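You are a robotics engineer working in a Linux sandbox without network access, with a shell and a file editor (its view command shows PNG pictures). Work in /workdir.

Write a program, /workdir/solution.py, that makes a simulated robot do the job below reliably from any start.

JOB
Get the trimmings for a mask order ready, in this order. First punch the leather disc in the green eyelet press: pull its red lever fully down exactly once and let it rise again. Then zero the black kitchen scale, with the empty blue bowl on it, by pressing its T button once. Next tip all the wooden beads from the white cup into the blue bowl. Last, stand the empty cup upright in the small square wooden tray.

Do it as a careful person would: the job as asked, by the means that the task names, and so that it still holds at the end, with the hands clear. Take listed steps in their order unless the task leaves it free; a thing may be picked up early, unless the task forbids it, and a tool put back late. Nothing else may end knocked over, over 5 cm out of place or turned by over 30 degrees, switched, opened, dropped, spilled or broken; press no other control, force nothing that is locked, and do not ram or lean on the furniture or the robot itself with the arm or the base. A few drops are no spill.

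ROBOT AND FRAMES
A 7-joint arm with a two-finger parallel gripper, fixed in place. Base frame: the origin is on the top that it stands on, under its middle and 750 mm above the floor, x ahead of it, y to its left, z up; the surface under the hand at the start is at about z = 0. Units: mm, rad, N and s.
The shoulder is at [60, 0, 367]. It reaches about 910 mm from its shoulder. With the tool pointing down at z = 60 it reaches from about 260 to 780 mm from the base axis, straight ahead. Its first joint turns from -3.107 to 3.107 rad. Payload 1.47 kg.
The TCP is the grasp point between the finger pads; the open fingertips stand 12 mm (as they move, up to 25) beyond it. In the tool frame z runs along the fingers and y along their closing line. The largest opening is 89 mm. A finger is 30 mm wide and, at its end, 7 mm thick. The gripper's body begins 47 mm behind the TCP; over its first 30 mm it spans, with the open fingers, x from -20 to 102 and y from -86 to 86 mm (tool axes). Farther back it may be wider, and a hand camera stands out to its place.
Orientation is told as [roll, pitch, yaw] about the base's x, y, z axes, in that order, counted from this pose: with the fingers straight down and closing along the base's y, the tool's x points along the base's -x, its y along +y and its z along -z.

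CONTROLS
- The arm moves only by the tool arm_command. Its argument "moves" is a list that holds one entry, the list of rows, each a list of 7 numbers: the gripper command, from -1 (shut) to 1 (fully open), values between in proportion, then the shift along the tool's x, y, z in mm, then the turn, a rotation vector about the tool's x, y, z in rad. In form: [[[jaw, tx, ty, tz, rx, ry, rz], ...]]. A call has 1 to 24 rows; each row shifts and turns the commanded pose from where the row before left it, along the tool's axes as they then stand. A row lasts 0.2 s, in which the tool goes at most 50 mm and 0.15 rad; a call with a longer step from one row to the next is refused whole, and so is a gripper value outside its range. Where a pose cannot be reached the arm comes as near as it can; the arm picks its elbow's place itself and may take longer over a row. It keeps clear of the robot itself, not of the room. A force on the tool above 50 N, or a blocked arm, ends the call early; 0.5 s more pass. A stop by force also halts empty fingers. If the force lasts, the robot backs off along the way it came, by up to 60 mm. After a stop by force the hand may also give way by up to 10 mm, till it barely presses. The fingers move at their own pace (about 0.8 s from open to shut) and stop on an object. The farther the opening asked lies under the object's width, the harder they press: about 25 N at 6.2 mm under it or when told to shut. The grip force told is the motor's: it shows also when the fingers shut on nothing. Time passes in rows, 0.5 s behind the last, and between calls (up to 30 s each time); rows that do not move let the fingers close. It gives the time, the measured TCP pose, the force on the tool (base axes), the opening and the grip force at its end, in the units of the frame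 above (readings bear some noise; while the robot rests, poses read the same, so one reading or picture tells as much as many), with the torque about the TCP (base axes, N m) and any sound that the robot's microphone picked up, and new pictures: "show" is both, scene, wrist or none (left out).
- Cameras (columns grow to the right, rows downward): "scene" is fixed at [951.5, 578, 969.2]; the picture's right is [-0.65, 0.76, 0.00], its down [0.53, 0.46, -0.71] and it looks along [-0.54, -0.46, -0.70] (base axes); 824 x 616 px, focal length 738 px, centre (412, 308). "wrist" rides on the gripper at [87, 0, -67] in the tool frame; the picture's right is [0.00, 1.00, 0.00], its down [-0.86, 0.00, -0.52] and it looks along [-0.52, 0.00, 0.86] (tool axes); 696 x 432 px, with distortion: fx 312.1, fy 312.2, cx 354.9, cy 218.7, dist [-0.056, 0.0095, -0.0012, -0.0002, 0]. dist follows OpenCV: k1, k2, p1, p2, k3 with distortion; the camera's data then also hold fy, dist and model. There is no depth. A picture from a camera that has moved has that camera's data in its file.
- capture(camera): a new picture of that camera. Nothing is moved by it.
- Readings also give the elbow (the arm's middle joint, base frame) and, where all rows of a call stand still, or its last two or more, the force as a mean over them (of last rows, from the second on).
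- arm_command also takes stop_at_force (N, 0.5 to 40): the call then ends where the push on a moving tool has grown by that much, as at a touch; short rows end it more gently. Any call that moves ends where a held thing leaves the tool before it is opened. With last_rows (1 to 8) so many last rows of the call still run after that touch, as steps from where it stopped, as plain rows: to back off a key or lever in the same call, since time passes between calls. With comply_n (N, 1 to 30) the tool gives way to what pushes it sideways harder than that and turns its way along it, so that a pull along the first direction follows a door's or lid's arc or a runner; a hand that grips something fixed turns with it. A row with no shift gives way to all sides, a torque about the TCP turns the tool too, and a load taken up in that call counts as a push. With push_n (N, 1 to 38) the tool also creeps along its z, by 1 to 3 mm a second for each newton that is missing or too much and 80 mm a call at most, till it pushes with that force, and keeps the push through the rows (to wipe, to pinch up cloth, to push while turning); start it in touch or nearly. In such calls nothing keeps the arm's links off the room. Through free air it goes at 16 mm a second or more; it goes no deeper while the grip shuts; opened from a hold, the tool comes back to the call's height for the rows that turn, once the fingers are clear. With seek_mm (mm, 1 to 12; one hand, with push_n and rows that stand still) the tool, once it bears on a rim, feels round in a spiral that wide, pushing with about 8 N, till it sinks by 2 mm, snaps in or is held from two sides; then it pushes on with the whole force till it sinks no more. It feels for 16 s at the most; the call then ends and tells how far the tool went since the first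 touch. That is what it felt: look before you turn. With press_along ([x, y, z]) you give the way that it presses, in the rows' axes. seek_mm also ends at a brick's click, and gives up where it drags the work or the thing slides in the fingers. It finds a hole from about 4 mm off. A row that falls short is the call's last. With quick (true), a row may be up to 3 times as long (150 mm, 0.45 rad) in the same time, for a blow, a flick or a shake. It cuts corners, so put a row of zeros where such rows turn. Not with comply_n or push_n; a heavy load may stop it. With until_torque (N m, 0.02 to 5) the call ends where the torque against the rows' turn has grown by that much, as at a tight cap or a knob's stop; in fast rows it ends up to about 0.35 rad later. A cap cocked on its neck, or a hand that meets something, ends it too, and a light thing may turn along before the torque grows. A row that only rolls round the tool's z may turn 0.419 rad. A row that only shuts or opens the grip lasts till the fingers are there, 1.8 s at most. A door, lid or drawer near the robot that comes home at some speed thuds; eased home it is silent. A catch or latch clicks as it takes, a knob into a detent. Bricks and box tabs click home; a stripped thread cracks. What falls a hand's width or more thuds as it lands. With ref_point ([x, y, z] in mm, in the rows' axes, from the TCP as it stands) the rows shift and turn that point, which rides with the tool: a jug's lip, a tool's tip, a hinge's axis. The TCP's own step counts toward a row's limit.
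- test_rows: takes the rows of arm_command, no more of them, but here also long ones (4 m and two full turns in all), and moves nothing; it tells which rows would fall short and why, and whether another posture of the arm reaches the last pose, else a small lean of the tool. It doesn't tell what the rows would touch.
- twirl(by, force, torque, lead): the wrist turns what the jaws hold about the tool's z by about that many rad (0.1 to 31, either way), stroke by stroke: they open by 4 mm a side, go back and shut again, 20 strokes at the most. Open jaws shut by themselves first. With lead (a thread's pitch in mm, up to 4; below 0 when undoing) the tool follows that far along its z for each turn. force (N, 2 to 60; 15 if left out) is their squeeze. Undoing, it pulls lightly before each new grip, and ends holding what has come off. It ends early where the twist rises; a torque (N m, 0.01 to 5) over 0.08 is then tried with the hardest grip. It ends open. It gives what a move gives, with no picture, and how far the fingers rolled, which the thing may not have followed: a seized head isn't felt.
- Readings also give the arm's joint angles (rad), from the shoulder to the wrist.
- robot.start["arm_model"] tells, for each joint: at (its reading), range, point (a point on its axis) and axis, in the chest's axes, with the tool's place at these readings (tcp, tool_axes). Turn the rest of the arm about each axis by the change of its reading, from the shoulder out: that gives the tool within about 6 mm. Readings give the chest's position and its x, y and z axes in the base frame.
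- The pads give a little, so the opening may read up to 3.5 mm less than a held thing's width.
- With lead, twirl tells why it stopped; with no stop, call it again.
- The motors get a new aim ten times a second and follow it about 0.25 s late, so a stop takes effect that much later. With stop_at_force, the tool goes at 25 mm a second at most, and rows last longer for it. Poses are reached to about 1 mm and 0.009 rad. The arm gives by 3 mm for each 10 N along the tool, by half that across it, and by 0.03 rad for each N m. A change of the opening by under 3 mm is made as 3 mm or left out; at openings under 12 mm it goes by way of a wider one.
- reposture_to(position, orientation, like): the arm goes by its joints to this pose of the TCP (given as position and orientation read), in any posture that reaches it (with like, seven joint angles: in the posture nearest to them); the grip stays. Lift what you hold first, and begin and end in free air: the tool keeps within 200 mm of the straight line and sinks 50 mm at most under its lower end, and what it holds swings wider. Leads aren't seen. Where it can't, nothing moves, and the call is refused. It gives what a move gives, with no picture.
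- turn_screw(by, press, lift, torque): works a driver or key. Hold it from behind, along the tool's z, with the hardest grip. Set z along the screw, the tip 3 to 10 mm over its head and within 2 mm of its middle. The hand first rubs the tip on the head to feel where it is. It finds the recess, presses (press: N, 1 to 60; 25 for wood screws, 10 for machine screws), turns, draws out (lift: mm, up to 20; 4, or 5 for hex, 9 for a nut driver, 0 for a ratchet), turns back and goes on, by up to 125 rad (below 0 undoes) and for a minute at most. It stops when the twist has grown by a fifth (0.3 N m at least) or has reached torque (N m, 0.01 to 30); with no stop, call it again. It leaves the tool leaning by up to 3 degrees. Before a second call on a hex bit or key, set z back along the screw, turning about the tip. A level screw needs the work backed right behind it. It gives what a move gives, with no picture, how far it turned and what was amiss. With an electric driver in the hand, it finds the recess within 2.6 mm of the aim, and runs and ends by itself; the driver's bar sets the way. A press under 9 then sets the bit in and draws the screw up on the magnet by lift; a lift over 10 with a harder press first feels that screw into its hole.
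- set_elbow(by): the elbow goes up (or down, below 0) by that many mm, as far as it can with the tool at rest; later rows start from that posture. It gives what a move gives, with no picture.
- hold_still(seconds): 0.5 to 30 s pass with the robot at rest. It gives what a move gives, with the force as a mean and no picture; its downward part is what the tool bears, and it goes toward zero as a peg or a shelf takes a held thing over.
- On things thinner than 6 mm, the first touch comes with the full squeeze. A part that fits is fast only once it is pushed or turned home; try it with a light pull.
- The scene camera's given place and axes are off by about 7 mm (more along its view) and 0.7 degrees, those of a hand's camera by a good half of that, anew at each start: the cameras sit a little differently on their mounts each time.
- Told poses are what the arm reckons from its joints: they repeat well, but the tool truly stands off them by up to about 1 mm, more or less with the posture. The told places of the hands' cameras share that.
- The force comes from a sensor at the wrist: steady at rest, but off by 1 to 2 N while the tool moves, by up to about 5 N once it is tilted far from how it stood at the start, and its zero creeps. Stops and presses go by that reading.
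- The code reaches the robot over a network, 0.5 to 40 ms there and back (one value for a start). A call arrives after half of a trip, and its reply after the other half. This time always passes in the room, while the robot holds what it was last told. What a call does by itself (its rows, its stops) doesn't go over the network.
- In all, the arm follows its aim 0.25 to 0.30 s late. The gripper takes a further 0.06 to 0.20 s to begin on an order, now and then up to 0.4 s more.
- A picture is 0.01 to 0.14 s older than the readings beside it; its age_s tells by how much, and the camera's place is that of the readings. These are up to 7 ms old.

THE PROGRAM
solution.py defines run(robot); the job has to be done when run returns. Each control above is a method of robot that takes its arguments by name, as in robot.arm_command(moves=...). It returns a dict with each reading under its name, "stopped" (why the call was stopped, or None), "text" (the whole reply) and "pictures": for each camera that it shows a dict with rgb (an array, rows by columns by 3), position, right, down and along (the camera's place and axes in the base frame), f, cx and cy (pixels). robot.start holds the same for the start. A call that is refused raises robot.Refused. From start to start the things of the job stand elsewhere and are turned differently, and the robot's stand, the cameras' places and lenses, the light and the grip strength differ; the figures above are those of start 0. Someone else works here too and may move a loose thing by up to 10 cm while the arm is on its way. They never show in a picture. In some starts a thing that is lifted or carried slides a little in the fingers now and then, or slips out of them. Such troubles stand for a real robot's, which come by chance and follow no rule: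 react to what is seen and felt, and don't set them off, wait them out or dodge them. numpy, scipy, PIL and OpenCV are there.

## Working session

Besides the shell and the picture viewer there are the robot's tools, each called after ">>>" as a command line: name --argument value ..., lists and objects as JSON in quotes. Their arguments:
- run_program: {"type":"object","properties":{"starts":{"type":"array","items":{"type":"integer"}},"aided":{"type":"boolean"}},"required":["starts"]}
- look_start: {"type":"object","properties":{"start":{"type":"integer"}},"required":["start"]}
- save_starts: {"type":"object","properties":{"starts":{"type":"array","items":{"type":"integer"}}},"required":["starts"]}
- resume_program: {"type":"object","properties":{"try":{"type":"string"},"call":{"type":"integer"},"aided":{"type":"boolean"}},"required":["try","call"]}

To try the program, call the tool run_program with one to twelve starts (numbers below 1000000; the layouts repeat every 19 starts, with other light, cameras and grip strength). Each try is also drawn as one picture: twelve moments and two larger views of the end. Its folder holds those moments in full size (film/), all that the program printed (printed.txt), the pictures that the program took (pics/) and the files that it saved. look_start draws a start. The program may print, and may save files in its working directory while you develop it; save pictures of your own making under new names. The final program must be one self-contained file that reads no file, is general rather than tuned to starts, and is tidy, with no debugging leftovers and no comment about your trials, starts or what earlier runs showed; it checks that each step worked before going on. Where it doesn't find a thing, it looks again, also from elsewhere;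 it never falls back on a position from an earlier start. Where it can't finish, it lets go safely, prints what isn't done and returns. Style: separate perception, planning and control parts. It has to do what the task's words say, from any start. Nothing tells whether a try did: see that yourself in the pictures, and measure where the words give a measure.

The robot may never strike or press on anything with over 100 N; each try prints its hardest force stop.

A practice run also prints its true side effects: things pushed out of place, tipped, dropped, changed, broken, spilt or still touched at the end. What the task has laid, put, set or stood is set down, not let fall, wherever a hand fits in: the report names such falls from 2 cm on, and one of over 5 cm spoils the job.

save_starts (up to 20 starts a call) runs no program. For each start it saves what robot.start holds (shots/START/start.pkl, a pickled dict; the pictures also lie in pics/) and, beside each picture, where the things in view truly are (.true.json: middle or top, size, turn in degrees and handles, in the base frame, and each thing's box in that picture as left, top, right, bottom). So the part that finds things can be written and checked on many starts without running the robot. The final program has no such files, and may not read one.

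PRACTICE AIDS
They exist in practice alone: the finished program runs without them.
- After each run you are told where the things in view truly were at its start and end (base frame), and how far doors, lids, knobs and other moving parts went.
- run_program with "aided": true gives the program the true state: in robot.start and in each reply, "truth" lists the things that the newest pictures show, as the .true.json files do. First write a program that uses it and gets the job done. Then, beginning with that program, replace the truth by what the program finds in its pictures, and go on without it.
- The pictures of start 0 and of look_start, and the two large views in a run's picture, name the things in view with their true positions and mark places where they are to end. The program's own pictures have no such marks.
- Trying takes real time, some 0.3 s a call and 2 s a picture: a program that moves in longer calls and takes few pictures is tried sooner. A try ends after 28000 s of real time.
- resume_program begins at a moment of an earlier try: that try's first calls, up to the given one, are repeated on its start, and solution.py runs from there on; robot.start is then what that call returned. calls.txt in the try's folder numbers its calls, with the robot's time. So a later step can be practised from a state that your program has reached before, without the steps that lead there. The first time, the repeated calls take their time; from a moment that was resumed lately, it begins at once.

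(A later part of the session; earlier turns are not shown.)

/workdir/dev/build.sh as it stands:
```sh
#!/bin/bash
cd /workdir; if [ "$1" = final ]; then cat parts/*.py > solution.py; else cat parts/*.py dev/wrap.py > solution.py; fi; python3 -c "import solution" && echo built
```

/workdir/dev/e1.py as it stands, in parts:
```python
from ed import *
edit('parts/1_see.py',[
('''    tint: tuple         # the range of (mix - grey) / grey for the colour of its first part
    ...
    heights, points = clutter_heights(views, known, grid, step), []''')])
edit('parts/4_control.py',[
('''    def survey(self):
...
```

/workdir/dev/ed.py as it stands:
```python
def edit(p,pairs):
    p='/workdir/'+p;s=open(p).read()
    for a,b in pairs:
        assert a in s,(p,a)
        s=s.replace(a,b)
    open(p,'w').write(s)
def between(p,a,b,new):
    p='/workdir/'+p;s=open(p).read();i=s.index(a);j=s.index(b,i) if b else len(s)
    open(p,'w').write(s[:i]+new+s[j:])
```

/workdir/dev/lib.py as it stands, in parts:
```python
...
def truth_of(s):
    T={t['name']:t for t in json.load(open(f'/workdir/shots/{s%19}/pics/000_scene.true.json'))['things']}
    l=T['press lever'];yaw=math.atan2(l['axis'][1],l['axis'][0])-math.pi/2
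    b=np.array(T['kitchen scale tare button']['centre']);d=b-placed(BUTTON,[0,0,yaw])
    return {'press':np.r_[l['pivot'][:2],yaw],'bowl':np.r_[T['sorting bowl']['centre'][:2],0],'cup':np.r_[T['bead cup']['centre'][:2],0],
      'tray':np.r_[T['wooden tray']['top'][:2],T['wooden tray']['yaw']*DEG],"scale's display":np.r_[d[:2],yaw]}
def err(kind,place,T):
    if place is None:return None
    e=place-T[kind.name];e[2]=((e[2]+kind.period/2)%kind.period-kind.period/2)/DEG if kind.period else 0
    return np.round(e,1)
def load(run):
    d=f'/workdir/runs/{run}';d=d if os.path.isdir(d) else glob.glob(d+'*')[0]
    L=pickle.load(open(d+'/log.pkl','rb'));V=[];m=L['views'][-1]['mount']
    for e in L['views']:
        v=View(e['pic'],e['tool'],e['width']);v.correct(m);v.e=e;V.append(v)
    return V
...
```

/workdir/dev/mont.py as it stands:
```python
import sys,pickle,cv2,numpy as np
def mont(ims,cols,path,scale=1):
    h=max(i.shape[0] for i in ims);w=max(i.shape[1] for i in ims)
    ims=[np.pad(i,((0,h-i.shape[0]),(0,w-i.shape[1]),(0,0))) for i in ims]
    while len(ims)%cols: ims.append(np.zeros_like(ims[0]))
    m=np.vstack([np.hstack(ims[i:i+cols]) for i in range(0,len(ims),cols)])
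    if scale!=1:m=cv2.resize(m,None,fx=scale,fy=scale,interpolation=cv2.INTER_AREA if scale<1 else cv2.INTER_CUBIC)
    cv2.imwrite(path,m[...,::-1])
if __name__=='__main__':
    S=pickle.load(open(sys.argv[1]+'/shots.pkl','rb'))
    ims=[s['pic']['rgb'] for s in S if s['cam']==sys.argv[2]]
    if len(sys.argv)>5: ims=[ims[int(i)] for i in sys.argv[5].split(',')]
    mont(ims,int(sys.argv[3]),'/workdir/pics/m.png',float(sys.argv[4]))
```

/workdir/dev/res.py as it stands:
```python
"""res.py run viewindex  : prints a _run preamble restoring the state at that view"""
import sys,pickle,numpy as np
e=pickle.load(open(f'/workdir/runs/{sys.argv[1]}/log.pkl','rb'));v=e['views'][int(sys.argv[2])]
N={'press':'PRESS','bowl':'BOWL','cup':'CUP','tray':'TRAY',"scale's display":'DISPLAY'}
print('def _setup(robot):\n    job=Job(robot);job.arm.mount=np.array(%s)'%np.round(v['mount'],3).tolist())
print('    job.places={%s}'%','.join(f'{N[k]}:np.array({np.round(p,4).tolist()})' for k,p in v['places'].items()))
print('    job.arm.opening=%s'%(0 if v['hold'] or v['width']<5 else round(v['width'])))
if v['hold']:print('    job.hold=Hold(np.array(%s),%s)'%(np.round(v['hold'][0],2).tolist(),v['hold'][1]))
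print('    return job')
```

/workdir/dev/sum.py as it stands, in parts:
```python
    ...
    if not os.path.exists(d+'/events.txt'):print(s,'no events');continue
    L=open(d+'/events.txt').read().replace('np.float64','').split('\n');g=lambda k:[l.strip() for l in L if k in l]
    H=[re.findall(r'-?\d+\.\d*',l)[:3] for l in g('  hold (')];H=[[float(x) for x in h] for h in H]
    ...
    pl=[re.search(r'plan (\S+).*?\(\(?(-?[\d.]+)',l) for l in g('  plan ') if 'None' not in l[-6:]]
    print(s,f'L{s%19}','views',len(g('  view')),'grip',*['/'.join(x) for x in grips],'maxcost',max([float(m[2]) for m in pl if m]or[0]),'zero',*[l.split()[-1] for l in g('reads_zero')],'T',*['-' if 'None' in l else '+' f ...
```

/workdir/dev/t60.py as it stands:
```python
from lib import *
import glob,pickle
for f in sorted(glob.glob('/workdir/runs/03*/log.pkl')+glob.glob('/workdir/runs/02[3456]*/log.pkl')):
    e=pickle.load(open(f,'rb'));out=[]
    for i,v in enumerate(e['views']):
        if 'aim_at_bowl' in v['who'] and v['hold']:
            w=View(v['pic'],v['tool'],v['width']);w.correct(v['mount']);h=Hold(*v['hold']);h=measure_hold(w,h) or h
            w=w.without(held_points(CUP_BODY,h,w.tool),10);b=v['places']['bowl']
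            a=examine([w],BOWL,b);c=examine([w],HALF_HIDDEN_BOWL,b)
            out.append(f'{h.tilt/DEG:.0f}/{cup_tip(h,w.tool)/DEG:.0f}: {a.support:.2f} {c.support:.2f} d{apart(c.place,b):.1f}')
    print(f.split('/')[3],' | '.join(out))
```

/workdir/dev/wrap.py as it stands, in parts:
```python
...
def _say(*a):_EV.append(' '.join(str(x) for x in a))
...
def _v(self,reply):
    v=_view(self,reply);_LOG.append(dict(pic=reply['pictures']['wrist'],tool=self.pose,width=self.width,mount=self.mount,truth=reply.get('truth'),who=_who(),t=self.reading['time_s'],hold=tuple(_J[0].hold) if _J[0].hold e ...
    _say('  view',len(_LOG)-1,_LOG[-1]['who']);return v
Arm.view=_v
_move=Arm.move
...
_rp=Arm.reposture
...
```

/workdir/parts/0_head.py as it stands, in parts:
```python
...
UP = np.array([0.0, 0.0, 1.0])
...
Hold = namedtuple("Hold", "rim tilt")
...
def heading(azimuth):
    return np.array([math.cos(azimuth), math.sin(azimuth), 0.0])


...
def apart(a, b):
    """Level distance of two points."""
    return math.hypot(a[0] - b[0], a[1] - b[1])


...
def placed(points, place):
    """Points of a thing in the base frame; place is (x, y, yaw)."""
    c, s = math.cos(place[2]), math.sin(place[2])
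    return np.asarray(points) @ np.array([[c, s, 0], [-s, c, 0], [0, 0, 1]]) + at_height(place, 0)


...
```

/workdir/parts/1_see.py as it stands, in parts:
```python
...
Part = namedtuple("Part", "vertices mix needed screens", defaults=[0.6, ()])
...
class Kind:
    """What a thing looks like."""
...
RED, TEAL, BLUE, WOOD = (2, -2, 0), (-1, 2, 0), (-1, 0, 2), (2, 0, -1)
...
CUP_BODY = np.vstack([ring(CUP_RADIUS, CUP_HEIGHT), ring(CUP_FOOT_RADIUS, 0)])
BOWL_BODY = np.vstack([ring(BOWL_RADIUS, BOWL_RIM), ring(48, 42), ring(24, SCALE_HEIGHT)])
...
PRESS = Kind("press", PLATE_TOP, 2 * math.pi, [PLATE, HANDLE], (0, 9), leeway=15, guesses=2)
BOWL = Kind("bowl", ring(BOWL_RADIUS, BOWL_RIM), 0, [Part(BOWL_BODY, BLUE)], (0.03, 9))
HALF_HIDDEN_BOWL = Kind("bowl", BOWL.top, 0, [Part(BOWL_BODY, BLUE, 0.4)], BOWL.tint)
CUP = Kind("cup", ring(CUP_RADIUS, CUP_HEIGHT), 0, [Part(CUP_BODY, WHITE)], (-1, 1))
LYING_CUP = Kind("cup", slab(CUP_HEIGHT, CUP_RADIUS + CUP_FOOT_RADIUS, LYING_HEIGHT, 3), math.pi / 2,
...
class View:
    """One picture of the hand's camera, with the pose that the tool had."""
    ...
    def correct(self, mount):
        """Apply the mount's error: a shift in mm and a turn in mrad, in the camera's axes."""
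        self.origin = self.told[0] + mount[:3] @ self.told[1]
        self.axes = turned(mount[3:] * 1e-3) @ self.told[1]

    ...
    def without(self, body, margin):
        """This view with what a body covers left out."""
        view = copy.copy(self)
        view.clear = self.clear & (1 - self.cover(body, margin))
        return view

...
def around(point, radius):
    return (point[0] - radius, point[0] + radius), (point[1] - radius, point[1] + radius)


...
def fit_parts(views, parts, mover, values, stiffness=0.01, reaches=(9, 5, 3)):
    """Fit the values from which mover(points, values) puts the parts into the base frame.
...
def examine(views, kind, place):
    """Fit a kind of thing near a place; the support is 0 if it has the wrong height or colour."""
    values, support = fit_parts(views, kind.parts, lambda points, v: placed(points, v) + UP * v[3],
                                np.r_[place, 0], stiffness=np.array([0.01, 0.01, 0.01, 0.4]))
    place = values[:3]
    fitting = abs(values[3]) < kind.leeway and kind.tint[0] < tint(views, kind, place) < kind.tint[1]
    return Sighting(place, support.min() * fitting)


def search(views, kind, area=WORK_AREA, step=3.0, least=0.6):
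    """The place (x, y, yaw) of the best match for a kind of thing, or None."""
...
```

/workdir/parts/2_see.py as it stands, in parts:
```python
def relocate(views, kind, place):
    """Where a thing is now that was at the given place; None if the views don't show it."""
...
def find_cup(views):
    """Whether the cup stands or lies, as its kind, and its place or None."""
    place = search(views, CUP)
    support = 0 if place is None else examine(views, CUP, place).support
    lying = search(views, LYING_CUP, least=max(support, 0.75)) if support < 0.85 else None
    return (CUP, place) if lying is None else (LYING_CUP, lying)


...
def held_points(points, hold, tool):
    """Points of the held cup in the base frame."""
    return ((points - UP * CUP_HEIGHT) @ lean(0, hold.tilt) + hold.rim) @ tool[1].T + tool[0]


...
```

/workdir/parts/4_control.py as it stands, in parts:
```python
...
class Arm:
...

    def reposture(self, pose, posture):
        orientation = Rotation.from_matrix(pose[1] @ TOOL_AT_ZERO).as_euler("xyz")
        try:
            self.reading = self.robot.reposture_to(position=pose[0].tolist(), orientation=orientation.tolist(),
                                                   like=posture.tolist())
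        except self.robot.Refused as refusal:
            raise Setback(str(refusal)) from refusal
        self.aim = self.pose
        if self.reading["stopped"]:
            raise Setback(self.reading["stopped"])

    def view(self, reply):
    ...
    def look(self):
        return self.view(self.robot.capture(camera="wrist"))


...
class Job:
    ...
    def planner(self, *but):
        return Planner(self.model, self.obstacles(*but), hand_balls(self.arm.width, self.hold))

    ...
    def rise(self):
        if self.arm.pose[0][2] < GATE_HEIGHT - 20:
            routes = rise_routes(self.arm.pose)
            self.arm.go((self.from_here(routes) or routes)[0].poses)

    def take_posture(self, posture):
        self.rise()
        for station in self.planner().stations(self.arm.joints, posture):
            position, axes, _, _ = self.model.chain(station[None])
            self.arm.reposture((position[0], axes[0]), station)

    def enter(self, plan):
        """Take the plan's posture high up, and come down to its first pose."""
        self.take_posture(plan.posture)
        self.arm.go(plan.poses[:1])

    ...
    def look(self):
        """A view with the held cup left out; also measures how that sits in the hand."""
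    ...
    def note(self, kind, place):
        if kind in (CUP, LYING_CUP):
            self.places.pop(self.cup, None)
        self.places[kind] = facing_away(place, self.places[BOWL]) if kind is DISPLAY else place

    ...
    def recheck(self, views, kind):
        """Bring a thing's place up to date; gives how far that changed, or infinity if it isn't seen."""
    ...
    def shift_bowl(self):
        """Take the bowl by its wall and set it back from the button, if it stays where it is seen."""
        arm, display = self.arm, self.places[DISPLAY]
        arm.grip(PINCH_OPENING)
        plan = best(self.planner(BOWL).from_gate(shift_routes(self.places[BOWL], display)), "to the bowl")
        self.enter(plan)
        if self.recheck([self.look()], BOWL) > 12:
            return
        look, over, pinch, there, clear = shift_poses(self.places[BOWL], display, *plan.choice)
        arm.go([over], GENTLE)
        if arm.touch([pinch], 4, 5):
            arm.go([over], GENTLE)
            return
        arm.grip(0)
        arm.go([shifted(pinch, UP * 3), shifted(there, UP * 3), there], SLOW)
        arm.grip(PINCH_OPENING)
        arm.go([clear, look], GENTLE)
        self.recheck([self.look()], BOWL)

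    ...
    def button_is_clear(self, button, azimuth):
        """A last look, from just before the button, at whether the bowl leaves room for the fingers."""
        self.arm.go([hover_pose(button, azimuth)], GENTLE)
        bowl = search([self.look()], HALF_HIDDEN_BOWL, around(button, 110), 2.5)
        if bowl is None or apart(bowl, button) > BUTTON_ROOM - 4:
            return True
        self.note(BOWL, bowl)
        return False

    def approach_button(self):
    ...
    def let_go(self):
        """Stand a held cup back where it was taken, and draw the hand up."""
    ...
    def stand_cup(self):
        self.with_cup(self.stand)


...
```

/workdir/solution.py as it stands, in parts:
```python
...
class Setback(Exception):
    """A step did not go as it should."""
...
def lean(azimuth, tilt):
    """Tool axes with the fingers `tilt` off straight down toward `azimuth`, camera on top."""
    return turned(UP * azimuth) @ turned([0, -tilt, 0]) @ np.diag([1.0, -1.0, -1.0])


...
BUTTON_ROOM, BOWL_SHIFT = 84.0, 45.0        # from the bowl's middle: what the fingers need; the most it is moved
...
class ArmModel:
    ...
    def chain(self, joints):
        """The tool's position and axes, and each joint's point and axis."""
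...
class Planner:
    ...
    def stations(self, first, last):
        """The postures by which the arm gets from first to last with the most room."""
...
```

View /workdir/pics/m.png

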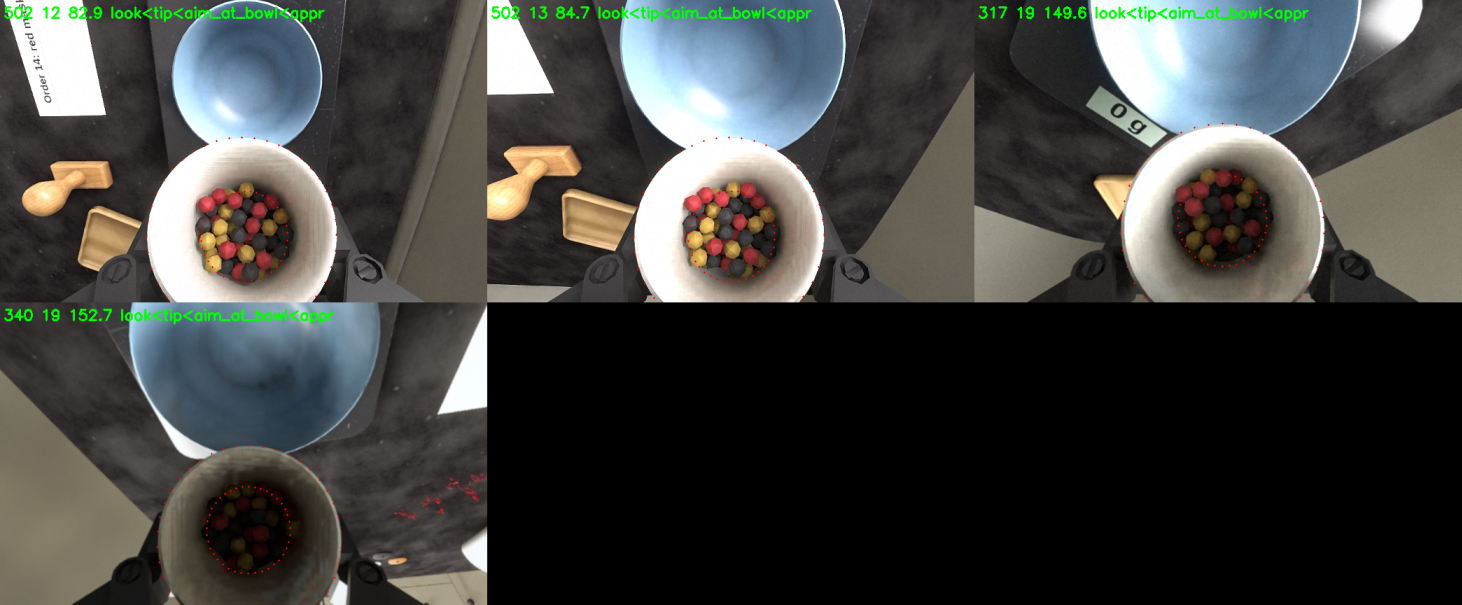

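```bash
cd /workdir && cat dev/ed.py && python3 - <<'EOF'
import sys;sys.path.insert(0,'dev')
from ed import *
edit('parts/1_see.py',[("""    values, support = fit_parts(views, kind.parts, lambda points, v: placed(points, v) + UP * v[3],
                                np.r_[place, 0], stiffness=np.array([0.01, 0.01, 0.01, 0.4]))
""","""    values, support = fit_parts(views, kind.parts, lambda points, v: placed(points, v) + UP * v[3],
                                np.r_[place, 0], stiffness=np.array([0.01, 0.01, 0.01 if kind.period else 1000, 0.4]))
""")])
EOF
cd dev && python3 t60.py | tail -22
```

```text
def edit(p,pairs):
    p='/workdir/'+p;s=open(p).read()
    for a,b in pairs:
        assert a in s,(p,a)
        s=s.replace(a,b)
    open(p,'w').write(s)
def between(p,a,b,new):
    p='/workdir/'+p;s=open(p).read();i=s.index(a);j=s.index(b,i) if b else len(s)
    open(p,'w').write(s[:i]+new+s[j:])
025_start411 56/45: 1.00 1.00 d1.0 | 56/62: 0.83 1.00 d0.4
025_start416 48/45: 0.92 1.00 d1.2 | 48/62: 0.69 1.00 d0.9
026_start401 56/45: 1.00 1.00 d1.3 | 56/62: 0.97 1.00 d0.3
026_start403 56/45: 1.00 1.00 d1.6 | 56/62: 0.83 1.00 d1.4
030_start500 56/45: 1.00 1.00 d1.2 | 56/62: 0.78 1.00 d0.5
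030_start501 56/45: 1.00 1.00 d1.7 | 56/62: 0.75 1.00 d0.6
030_start502 56/45: 1.00 1.00 d3.1 | 56/62: 0.75 1.00 d1.0
030_start503 56/45: 1.00 1.00 d1.0 | 56/62: 0.78 1.00 d0.2
030_start504 56/45: 1.00 1.00 d1.2 | 56/62: 0.83 1.00 d0.4
030_start505 56/45: 1.00 1.00 d1.8 | 56/62: 0.75 1.00 d0.7
030_start506 56/45: 1.00 1.00 d1.5 | 56/62: 0.75 1.00 d0.4
030_start507 48/45: 1.00 1.00 d2.0 | 48/62: 0.78 1.00 d0.5
030_start508 56/45: 1.00 1.00 d1.7 | 56/62: 0.81 1.00 d0.8
030_start509 56/45: 1.00 1.00 d1.9 | 56/62: 0.83 1.00 d0.2
030_start510 56/45: 1.00 1.00 d2.9 | 56/62: 0.86 1.00 d0.6
030_start511 48/45: 1.00 1.00 d1.7 | 48/62: 0.67 0.92 d0.9
031_start502 56/45: 1.00 1.00 d2.7 | 56/62: 0.78 1.00 d0.4
031_start503 56/45: 1.00 1.00 d0.8 | 56/62: 0.78 1.00 d0.4
031_start507 48/46: 1.00 1.00 d0.2 | 48/62: 0.72 1.00 d0.5
031_start509 56/45: 1.00 1.00 d0.9 | 56/62: 0.86 1.00 d0.5
031_start511 48/45: 1.00 1.00 d1.2 | 48/62: 0.56 0.83 d0.8 | 48/45: 1.00 1.00 d1.2 | 48/62: 0.69 0.89 d0.6
031_start513 56/46: 1.00 1.00 d1.1 | 56/62: 0.72 1.00 d0.8
```

```bash
cd /workdir/dev && cat > t61.py <<'EOF'
from lib import *
import glob,pickle
from collections import Counter
rng=np.random.default_rng(0);C=Counter()
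for f in sorted(glob.glob('/workdir/runs/030*/log.pkl')+glob.glob('/workdir/runs/02[34]*/log.pkl')):
    e=pickle.load(open(f,'rb'));V=e['views']
    for i,v in enumerate(V[:-1]):
        who=v['who']
        if any(k in who for k in('aim_at_bowl','sight_button','shows_zero','shift_bowl','button_is')):
            w=View(v['pic'],v['tool'],v['width']);w.correct(v['mount'])
            if v['hold']:
                h=Hold(*V[i+1]['hold']);w=w.without(held_points(CUP_BODY,h,w.tool),10)
            b=V[i+1]['places']['bowl']
            ref=relocate([w],HALF_HIDDEN_BOWL,b)
            if ref is not None and apart(ref,b)>6:print('differs',f,i,who[:30],ref,b);b=ref
            for k in range(2):
                g=b+heading(rng.uniform(0,7))*rng.uniform(12,100)
                for name,K in(('old',BOWL),('new',HALF_HIDDEN_BOWL)):
                    r=relocate([w],K,g);res='none' if r is None else 'ok' if apart(r,b)<6 else 'WRONG'
                    C[name,[k for k in('aim_at_bowl','sight_button','shows_zero','shift_bowl','button_is') if k in who][0],res]+=1
                    if res=='WRONG':print(name,f,i,who[:30],r,b,g)
for k in sorted(C):print(k,C[k])
EOF
time python3 t61.py
```

```text
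differs /workdir/runs/030_start505/log.pkl 11 look<look<button_is_clear<appr [689.15 114.69  -0.  ] [658.19 161.14  -0.01]
('new', 'aim_at_bowl', 'ok') 124
('new', 'button_is', 'ok') 66
('new', 'shift_bowl', 'ok') 4
('new', 'shows_zero', 'none') 2
('new', 'shows_zero', 'ok') 68
('new', 'sight_button', 'ok') 132
('old', 'aim_at_bowl', 'none') 2
('old', 'aim_at_bowl', 'ok') 122
('old', 'button_is', 'none') 2
('old', 'button_is', 'ok') 64
('old', 'shift_bowl', 'ok') 4
('old', 'shows_zero', 'none') 2
('old', 'shows_zero', 'ok') 68
('old', 'sight_button', 'ok') 132
real	0m51.250s
user	0m51.144s
sys	0m0.175s
```

```bash
cd /workdir && python3 - <<'EOF'
import sys;sys.path.insert(0,'dev')
from ed import *
edit('parts/1_see.py',[("""[Part(BOWL_BODY, BLUE)], (0.03, 9))
HALF_HIDDEN_BOWL = Kind("bowl", BOWL.top, 0, [Part(BOWL_BODY, BLUE, 0.4)], BOWL.tint)
""","""[Part(BOWL_BODY, BLUE, 0.4)], (0.03, 9))
""")])
edit('parts/4_control.py',[("""        bowl = search([self.look()], HALF_HIDDEN_BOWL, around(button, 110), 2.5)
        if bowl is None or apart(bowl, button) > BUTTON_ROOM - 4:
            return True
        self.note(BOWL, bowl)
        return False
""","""        self.recheck([self.look()], BOWL)
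        return apart(self.places[BOWL], button) > BUTTON_ROOM - 4
"""),
("""    def reposture(self, pose, posture):
        orientation""","""    def reposture(self, pose, posture):
        \"\"\"Go by the joints; tells whether the arm found a way.\"\"\"
        orientation"""),
("""        except self.robot.Refused as refusal:
            raise Setback(str(refusal)) from refusal
        self.aim = self.pose
        if self.reading["stopped"]:
            raise Setback(self.reading["stopped"])
""","""        except self.robot.Refused:
            return False
        self.aim = self.pose
        if self.reading["stopped"]:
            raise Setback(self.reading["stopped"])
        return True
"""),
("""        self.rise()
        for station in self.planner().stations(self.arm.joints, posture):
            position, axes, _, _ = self.model.chain(station[None])
            self.arm.reposture((position[0], axes[0]), station)
""","""        \"\"\"Rise, and swing into a posture station by station; those that the arm refuses are passed over.\"\"\"
        self.rise()
        reached = True
        for station in self.planner().stations(self.arm.joints, posture):
            position, axes, _, _ = self.model.chain(station[None])
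            reached = self.arm.reposture((position[0], axes[0]), station)
        if not reached:
            raise Setback("the arm found no way to another posture")
""")])
edit('dev/wrap.py',[("""    t=self.reading['time_s']
    try:_rp(self,pose,q)
    finally:_say('  repost','dt'""","""    t=self.reading['time_s'];r=None
    try:r=_rp(self,pose,q);return r
    finally:_say('  repost',('' if r else 'REFUSED %s'%q),'dt'""")])
EOF
sed -i "s/\*g('SETBACK')/*g('SETBACK'),*[l[:70] for l in g('REFUSED')]/" dev/sum.py
cat parts/*.py dev/wrap.py > solution.py; python3 dev/res.py 031_start507 16 >> solution.py; cat >> solution.py <<'EOF'
def _run(robot):
    job=_setup(robot)
    job.take_posture(np.array([-1.15,0.59,0.83,1.13,0.41,1.62,-1.59]))
    print('\n'.join(_EV))
EOF
python3 -c "import solution"
```

```text
(no output)
```

>>> resume_program --try "031_start507" --call 55 --aided true

```text
start 507: the program ran to its end; ended at 119 s after 5 calls; force stops 0; side effects: bead cup tipped; bead cup is still touched; picture: runs/032_start507/film.png
truly, at the start (base frame, mm): press lever middle [500.0, 254.0, 224.0], turned to -0.0 degrees (shut 0.0, open 65.0); kitchen scale tare button middle [585.0, -206.0, 19.0], slid to -0.0 (shut 0.0, open 2.0); bead cup middle [419.0, 196.0, 30.0], turned -52.0 degrees; sorting bowl middle [530.0, -102.0, 41.0], turned 0.0 degrees; wooden tray top [620.0, -317.0, 4.0], turned -43.0 degrees
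truly, at the end (base frame, mm): press lever middle [500.0, 254.0, 224.0], turned to -0.0 degrees (shut 0.0, open 65.0); kitchen scale tare button middle [585.0, -206.0, 19.0], slid to -0.0 (shut 0.0, open 2.0); bead cup middle [642.0, -221.0, 587.0], turned -106.0 degrees; sorting bowl middle [530.0, -102.0, 41.0], turned 0.0 degrees; wooden tray top [620.0, -317.0, 4.0], turned -43.0 degrees
truly, parts that move: press lever turns from 0 (shut) to 65 (open) degrees: -0 at the start, -0 to -0 on the way, -0 at the end; kitchen scale tare button slides from 0 (shut) to 2 (open) mm: -0 at the start, -0 to -0 on the way, -0 at the end; press ram slides from 0 (shut) to 24 (open) mm: -0 at the start, -0 to -0 on the way, -0 at the end; roll of sticky tape turns from 0 (shut) to 360 (open) degrees: 0 at the start, 0 to 0 on the way, 0 at the end; zero key slides from 0 (shut) to 2 (open) mm: -0 at the start, -0 to -0 on the way, -0 at the end; count key slides from 0 (shut) to 2 (open) mm: -0 at the start, -0 to -0 on the way, -0 at the end
Traceback (most recent call last):
  File "solution.py", line 1750, in run
    try:_run(robot)
        ~~~~^^^^^^^
  File "solution.py", line 1761, in _run
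    job.take_posture(np.array([-1.15,0.59,0.83,1.13,0.41,1.62,-1.59]))
    ~~~~~~~~~~~~~~~~^^^^^^^^^^^^^^^^^^^^^^^^^^^^^^^^^^^^^^^^^^^^^^^^^^
  File "solution.py", line 1262, in take_posture
    raise Setback("the arm found no way to another posture")
<run_path>.Setback: the arm found no way to another posture
```

```bash
cd /workdir && head -12 runs/032_start507/events.txt | cut -c1-200; python3 -c "
import pickle;s=pickle.load(open('shots/0/start.pkl','rb'));print(s['arm_model']['range'])"; sed 's/np.float64//g' runs/028_start403/events.txt | grep -B4 -A2 'no way there' | cut -c1-200
```

```text
  repost  dt 1.4 p [ 637.7 -224.2  587.7] q [-0.44  0.27 -0.36  1.41 -1.82 -0.88  0.82] dq 0.02
  repost REFUSED [-0.63  0.38 -0.01  1.37 -1.13 -0.22  0.22] dt 0.0 p [ 637.7 -224.2  587.7] q [-0.44  0.27 -0.36  1.41 -1.82 -0.88  0.82] dq 0.69
  repost REFUSED [-0.8   0.46  0.27  1.28 -0.62  0.38 -0.38] dt 0.0 p [ 637.7 -224.2  587.7] q [-0.44  0.27 -0.36  1.41 -1.82 -0.88  0.82] dq 1.26
  repost REFUSED [-0.98  0.6   0.6   1.14 -0.02  0.78 -0.99] dt 0.0 p [ 637.7 -224.2  587.7] q [-0.44  0.27 -0.36  1.41 -1.82 -0.88  0.82] dq 1.81
  repost REFUSED [-1.15  0.59  0.83  1.13  0.41  1.62 -1.59] dt 0.0 p [ 637.7 -224.2  587.7] q [-0.44  0.27 -0.36  1.41 -1.82 -0.88  0.82] dq 2.5
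SETBACK the arm found no way to another posture
Traceback (most recent call last):
  File "solution.py", line 1750, in run
    try:_run(robot)
        ~~~~^^^^^^^
  File "solution.py", line 1761, in _run
    job.take_posture(np.array([-1.15,0.59,0.83,1.13,0.41,1.62,-1.59]))
[[-3.05433, 3.05433], [-2.02458, 2.05949], [-3.05433, 3.05433], [-0.05236, 3.15905], [-3.05433, 3.05433], [-1.65806, 3.10669], [-3.05433, 3.05433]]
  repost dt 1.3 p [ 349.5 -158.2  499.8] q [-2.44  1.    2.55  2.16 -0.67  1.65  0.67] dq 0.06
  view 14 look<look<look_around<seek<stand<with_cup<stand_cup
  hold (array([ 3.67, -0.11, 29.13]), 73.0)
  repost dt 2.1 p [409.4 -11.4 500.6] q [-1.74  0.5   2.2   1.73 -0.48  1.97  0.53] dq 0.05
SETBACK it found no way there; nothing moved
  repost dt 0.0 p [409.4 -11.4 500.6] q [-1.74  0.5   2.2   1.73 -0.48  1.97  0.53] dq 0.89
  plan from_here<from_here<carry_to<let_go<with_cup<stand_cup 0 of 72 None
--
    return self._answer()
           ~~~~~~~~~~~~^^
Refused: it found no way there; nothing moved

The above exception was the direct cause of the following exception:
--
    try:_rp(self,pose,q)
        ~~~^^^^^^^^^^^^^
  File "solution.py", line 1194, in reposture
    raise Setback(str(refusal)) from refusal
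<run_path>.Setback: it found no way there; nothing moved

During handling of the above exception, another exception occurred:
```

```bash
cd /workdir && cat parts/*.py dev/wrap.py > solution.py; python3 dev/res.py 031_start507 16 >> solution.py; cat >> solution.py <<'EOF'
def _run(robot):
    job=_setup(robot);arm=job.arm
    goal=np.array([-1.15,0.59,0.83,1.13,0.41,1.62,-1.59])
    S=job.planner().stations(arm.joints,goal)
    def go(q):
        p,a,_,_=job.model.chain(q[None]);r=arm.reposture((p[0],a[0]),q)
        print('q',q,'ok' if r else 'REFUSED','p',p[0],'toolz',a[0][:,2],'cup up',(a[0]@(UP@lean(0,job.hold.tilt)))[2].round(2),'got',arm.joints if r else '')
        return r
    go(S[0])
    a=arm.joints
    for k in range(1,9):
        go(a+(S[2]-a)*k/8)
    for s in S[2:]:go(s)
EOF
python3 -c "import solution"
```

```text
(no output)
```

>>> resume_program --try "031_start507" --call 55 --aided true

```text
start 507: the program ran to its end; ended at 131 s after 12 calls; force stops 0; side effects: bead cup is still touched; picture: runs/033_start507/film.png
truly, at the start (base frame, mm): press lever middle [500.0, 254.0, 224.0], turned to -0.0 degrees (shut 0.0, open 65.0); kitchen scale tare button middle [585.0, -206.0, 19.0], slid to -0.0 (shut 0.0, open 2.0); bead cup middle [419.0, 196.0, 30.0], turned -52.0 degrees; sorting bowl middle [530.0, -102.0, 41.0], turned 0.0 degrees; wooden tray top [620.0, -317.0, 4.0], turned -43.0 degrees
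truly, at the end (base frame, mm): press lever middle [500.0, 254.0, 224.0], turned to -0.0 degrees (shut 0.0, open 65.0); kitchen scale tare button middle [585.0, -206.0, 19.0], slid to -0.0 (shut 0.0, open 2.0); bead cup middle [611.0, -180.0, 498.0], turned -58.0 degrees; sorting bowl middle [530.0, -102.0, 41.0], turned 0.0 degrees; wooden tray top [620.0, -317.0, 4.0], turned -43.0 degrees
truly, parts that move: press lever turns from 0 (shut) to 65 (open) degrees: -0 at the start, -0 to -0 on the way, -0 at the end; kitchen scale tare button slides from 0 (shut) to 2 (open) mm: -0 at the start, -0 to -0 on the way, -0 at the end
q [-0.46  0.27 -0.34  1.42 -1.83 -0.88  0.82] ok p [ 637.36 -224.23  587.02] toolz [ 0.94  0.07 -0.33] cup up 0.66 got [-0.44  0.27 -0.36  1.41 -1.82 -0.88  0.82]
q [-0.49  0.3  -0.28  1.4  -1.67 -0.73  0.67] ok p [ 670.61 -247.48  616.03] toolz [ 0.98 -0.04 -0.2 ] cup up 0.55 got [-0.45  0.3  -0.34  1.4  -1.65 -0.74  0.67]
q [-0.53  0.32 -0.2   1.38 -1.52 -0.57  0.52] ok p [ 693.79 -276.58  639.95] toolz [ 0.98 -0.16 -0.11] cup up 0.48 got [-0.53  0.32 -0.21  1.39 -1.51 -0.57  0.51]
q [-0.58  0.34 -0.12  1.36 -1.37 -0.41  0.37] ok p [ 708.03 -310.42  656.18] toolz [ 0.95 -0.29 -0.06] cup up 0.44 got [-0.58  0.35 -0.12  1.36 -1.38 -0.41  0.38]
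q [-0.62  0.37 -0.05  1.35 -1.22 -0.25  0.22] ok p [ 714.52 -346.51  662.  ] toolz [ 0.91 -0.42 -0.06] cup up 0.44 got [-0.64  0.37 -0.02  1.35 -1.21 -0.24  0.2 ]
q [-0.67  0.39  0.03  1.33 -1.07 -0.09  0.07] ok p [ 714.91 -381.52  655.86] toolz [ 0.85 -0.52 -0.1 ] cup up 0.48 got [-0.72  0.39  0.11  1.32 -1.12 -0.07  0.09]
q [-0.71  0.41  0.11  1.31 -0.92  0.06 -0.08] ok p [ 711.06 -411.67  637.66] toolz [ 0.78 -0.6  -0.19] cup up 0.55 got [-0.71  0.41  0.11  1.31 -0.92  0.07 -0.08]
q [-0.76  0.44  0.19  1.3  -0.77  0.22 -0.23] ok p [ 704.85 -433.17  608.91] toolz [ 0.71 -0.62 -0.32] cup up 0.62 got [-0.77  0.44  0.21  1.29 -0.79  0.23 -0.22]
q [-0.8   0.46  0.27  1.28 -0.62  0.38 -0.38] ok p [ 697.9  -442.79  572.63] toolz [ 0.65 -0.6  -0.47] cup up 0.7 got [-0.83  0.46  0.3   1.28 -0.65  0.39 -0.37]
q [-0.8   0.46  0.27  1.28 -0.62  0.38 -0.38] ok p [ 697.9  -442.79  572.63] toolz [ 0.65 -0.6  -0.47] cup up 0.7 got [-0.79  0.46  0.26  1.28 -0.61  0.38 -0.39]
q [-0.98  0.6   0.6   1.14 -0.02  0.78 -0.99] ok p [ 716.14 -377.78  499.68] toolz [ 0.68 -0.08 -0.72] cup up 0.92 got [-0.97  0.6   0.59  1.14 -0.01  0.78 -1.  ]
q [-1.15  0.59  0.83  1.13  0.41  1.62 -1.59] ok p [ 608.98 -185.81  499.32] toolz [ 0.27  0.69 -0.67] cup up 1.0 got [-1.14  0.59  0.82  1.13  0.42  1.62 -1.59]
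```

```bash
cd /workdir && python3 - <<'EOF'
import sys;sys.path.insert(0,'dev')
from ed import *
between('parts/4_control.py',"    def take_posture(self, posture):","    def enter(self, plan):",'''    def swing_to(self, posture):
        position, axes, _, _ = self.model.chain(posture[None])
        return self.arm.reposture((position[0], axes[0]), posture)

    def take_posture(self, posture):
        """Rise, and swing into a posture station by station; a step that the arm refuses is split up."""
        self.rise()
        for station in self.planner().stations(self.arm.joints, posture):
            if not (self.swing_to(station) or all(map(self.swing_to, np.linspace(self.arm.joints, station, 5)[1:]))):
                raise Setback("the arm found no way to another posture")

''')
EOF
cat parts/*.py dev/wrap.py > solution.py; python3 dev/res.py 031_start507 16 >> solution.py; cat >> solution.py <<'EOF'
def _run(robot):
    job=_setup(robot)
    job.take_posture(np.array([-1.15,0.59,0.83,1.13,0.41,1.62,-1.59]))
    print('\n'.join(l[:150] for l in _EV))
    job.stand_cup();job.let_go()
EOF
python3 -c "import solution"
```

```text
(no output)
```

>>> resume_program --try "031_start507" --call 55 --aided true

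```text
start 507: the program ran to its end; ended at 152 s after 25 calls; force stops 0; side effects: none; picture: runs/034_start507/film.png
truly, at the start (base frame, mm): press lever middle [500.0, 254.0, 224.0], turned to -0.0 degrees (shut 0.0, open 65.0); kitchen scale tare button middle [585.0, -206.0, 19.0], slid to -0.0 (shut 0.0, open 2.0); bead cup middle [419.0, 196.0, 30.0], turned -52.0 degrees; sorting bowl middle [530.0, -102.0, 41.0], turned 0.0 degrees; wooden tray top [620.0, -317.0, 4.0], turned -43.0 degrees
truly, at the end (base frame, mm): press lever middle [500.0, 254.0, 224.0], turned to -0.0 degrees (shut 0.0, open 65.0); kitchen scale tare button middle [585.0, -206.0, 19.0], slid to -0.0 (shut 0.0, open 2.0); bead cup middle [619.0, -316.0, 34.0], turned -81.0 degrees; sorting bowl middle [530.0, -102.0, 41.0], turned 0.0 degrees; wooden tray top [620.0, -317.0, 4.0], turned -43.0 degrees
truly, parts that move: press lever turns from 0 (shut) to 65 (open) degrees: -0 at the start, -0 to -0 on the way, -0 at the end; kitchen scale tare button slides from 0 (shut) to 2 (open) mm: -0 at the start, -0 to -0 on the way, -0 at the end; zero key slides from 0 (shut) to 2 (open) mm: -0 at the start, -0 to -0 on the way, -0 at the end
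  repost  dt 1.4 p [ 637.5 -224.6  587.2] q [-0.44  0.27 -0.36  1.42 -1.81 -0.88  0.81] dq 0.02
  repost REFUSED [-0.63  0.38 -0.01  1.37 -1.13 -0.22  0.22] dt 0.0 p [ 637.5 -224.6  587.2] q [-0.44  0.27 -0.36  1.42 -1.81 -0.88  0.81] dq 0.68
  repost  dt 1.0 p [ 675.  -246.2  613.7] q [-0.45  0.31 -0.33  1.41 -1.63 -0.73  0.66] dq 0.06
  repost  dt 1.1 p [ 700.2 -275.5  636.9] q [-0.52  0.33 -0.2   1.39 -1.47 -0.55  0.53] dq 0.02
  repost  dt 1.0 p [ 716.3 -310.   648.6] q [-0.6   0.36 -0.08  1.35 -1.38 -0.38  0.44] dq 0.07
  repost  dt 1.0 p [ 723.7 -346.2  646.7] q [-0.62  0.39 -0.02  1.36 -1.16 -0.23  0.25] dq 0.03
  repost  dt 1.5 p [ 697.7 -442.5  572.1] q [-0.79  0.46  0.26  1.28 -0.6   0.38 -0.39] dq 0.02
  repost  dt 1.6 p [ 716.1 -377.8  498.9] q [-0.97  0.6   0.59  1.14 -0.02  0.78 -0.99] dq 0.01
  repost  dt 1.9 p [ 608.9 -186.3  498.7] q [-1.15  0.59  0.83  1.13  0.41  1.62 -1.59] dq 0.0
```

```bash
cd /workdir && dev/build.sh && cd dev && cat > t62.py <<'EOF'
from lib import *
import glob,pickle
from multiprocessing import Pool
def one(f):
    s=int(f.split('start')[1].split('/')[0]);T=truth_of(s)
    V=load(f.split('/')[3])[:7];out=[]
    for K in(BOWL,CUP):
        p=search(V,K) if K is BOWL else find_cup(V)[1]
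        e=err(K,p,T);out.append((K.name,e if e is None else e[:2],None if p is None else round(examine(V,K,p).support,2)))
    return f.split('/')[3],out
if __name__=='__main__':
    F=sorted(glob.glob('/workdir/runs/030*/log.pkl')+glob.glob('/workdir/runs/02[034]*/log.pkl'))
    worst=0;low=1
    for n,o in Pool(2).map(one,F):
        if any(e is None or np.abs(e).max()>3 or s<0.85 for _,e,s in o):print(n,o)
    print(len(F))
EOF
time python3 t62.py
```

```text
built
020_start208 [('bowl', array([-1.5,  2.3]), np.float64(0.84)), ('cup', array([-1. ,  1.2]), np.float64(0.99))]
020_start209 [('bowl', array([-0.7,  0.4]), np.float64(0.83)), ('cup', array([-0.7,  0.2]), np.float64(0.94))]
023_start287 [('bowl', array([0.2, 0.9]), np.float64(0.83)), ('cup', array([1.1, 0.2]), np.float64(0.94))]
023_start289 [('bowl', array([0.8, 0.1]), np.float64(0.83)), ('cup', array([ 1.2, -0.2]), np.float64(0.99))]
023_start296 [('bowl', array([-0.5,  0.6]), np.float64(0.83)), ('cup', array([-0.4,  0.3]), np.float64(0.97))]
024_start287 [('bowl', array([0.3, 0.9]), np.float64(0.83)), ('cup', array([0.8, 0.3]), np.float64(0.93))]
024_start344 [('bowl', array([-0.8,  2. ]), np.float64(0.84)), ('cup', array([-0.3,  1.2]), np.float64(0.92))]
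030_start500 [('bowl', array([0.2, 3.6]), np.float64(0.74)), ('cup', array([-1.2,  4. ]), np.float64(0.87))]
030_start503 [('bowl', array([0.2, 0.5]), np.float64(0.82)), ('cup', array([0.4, 0.5]), np.float64(0.96))]
030_start510 [('bowl', array([-3.5,  3.2]), np.float64(0.82)), ('cup', array([-2.5,  2.6]), np.float64(0.97))]
44
real	1m18.728s
user	2m20.720s
sys	0m2.748s
```

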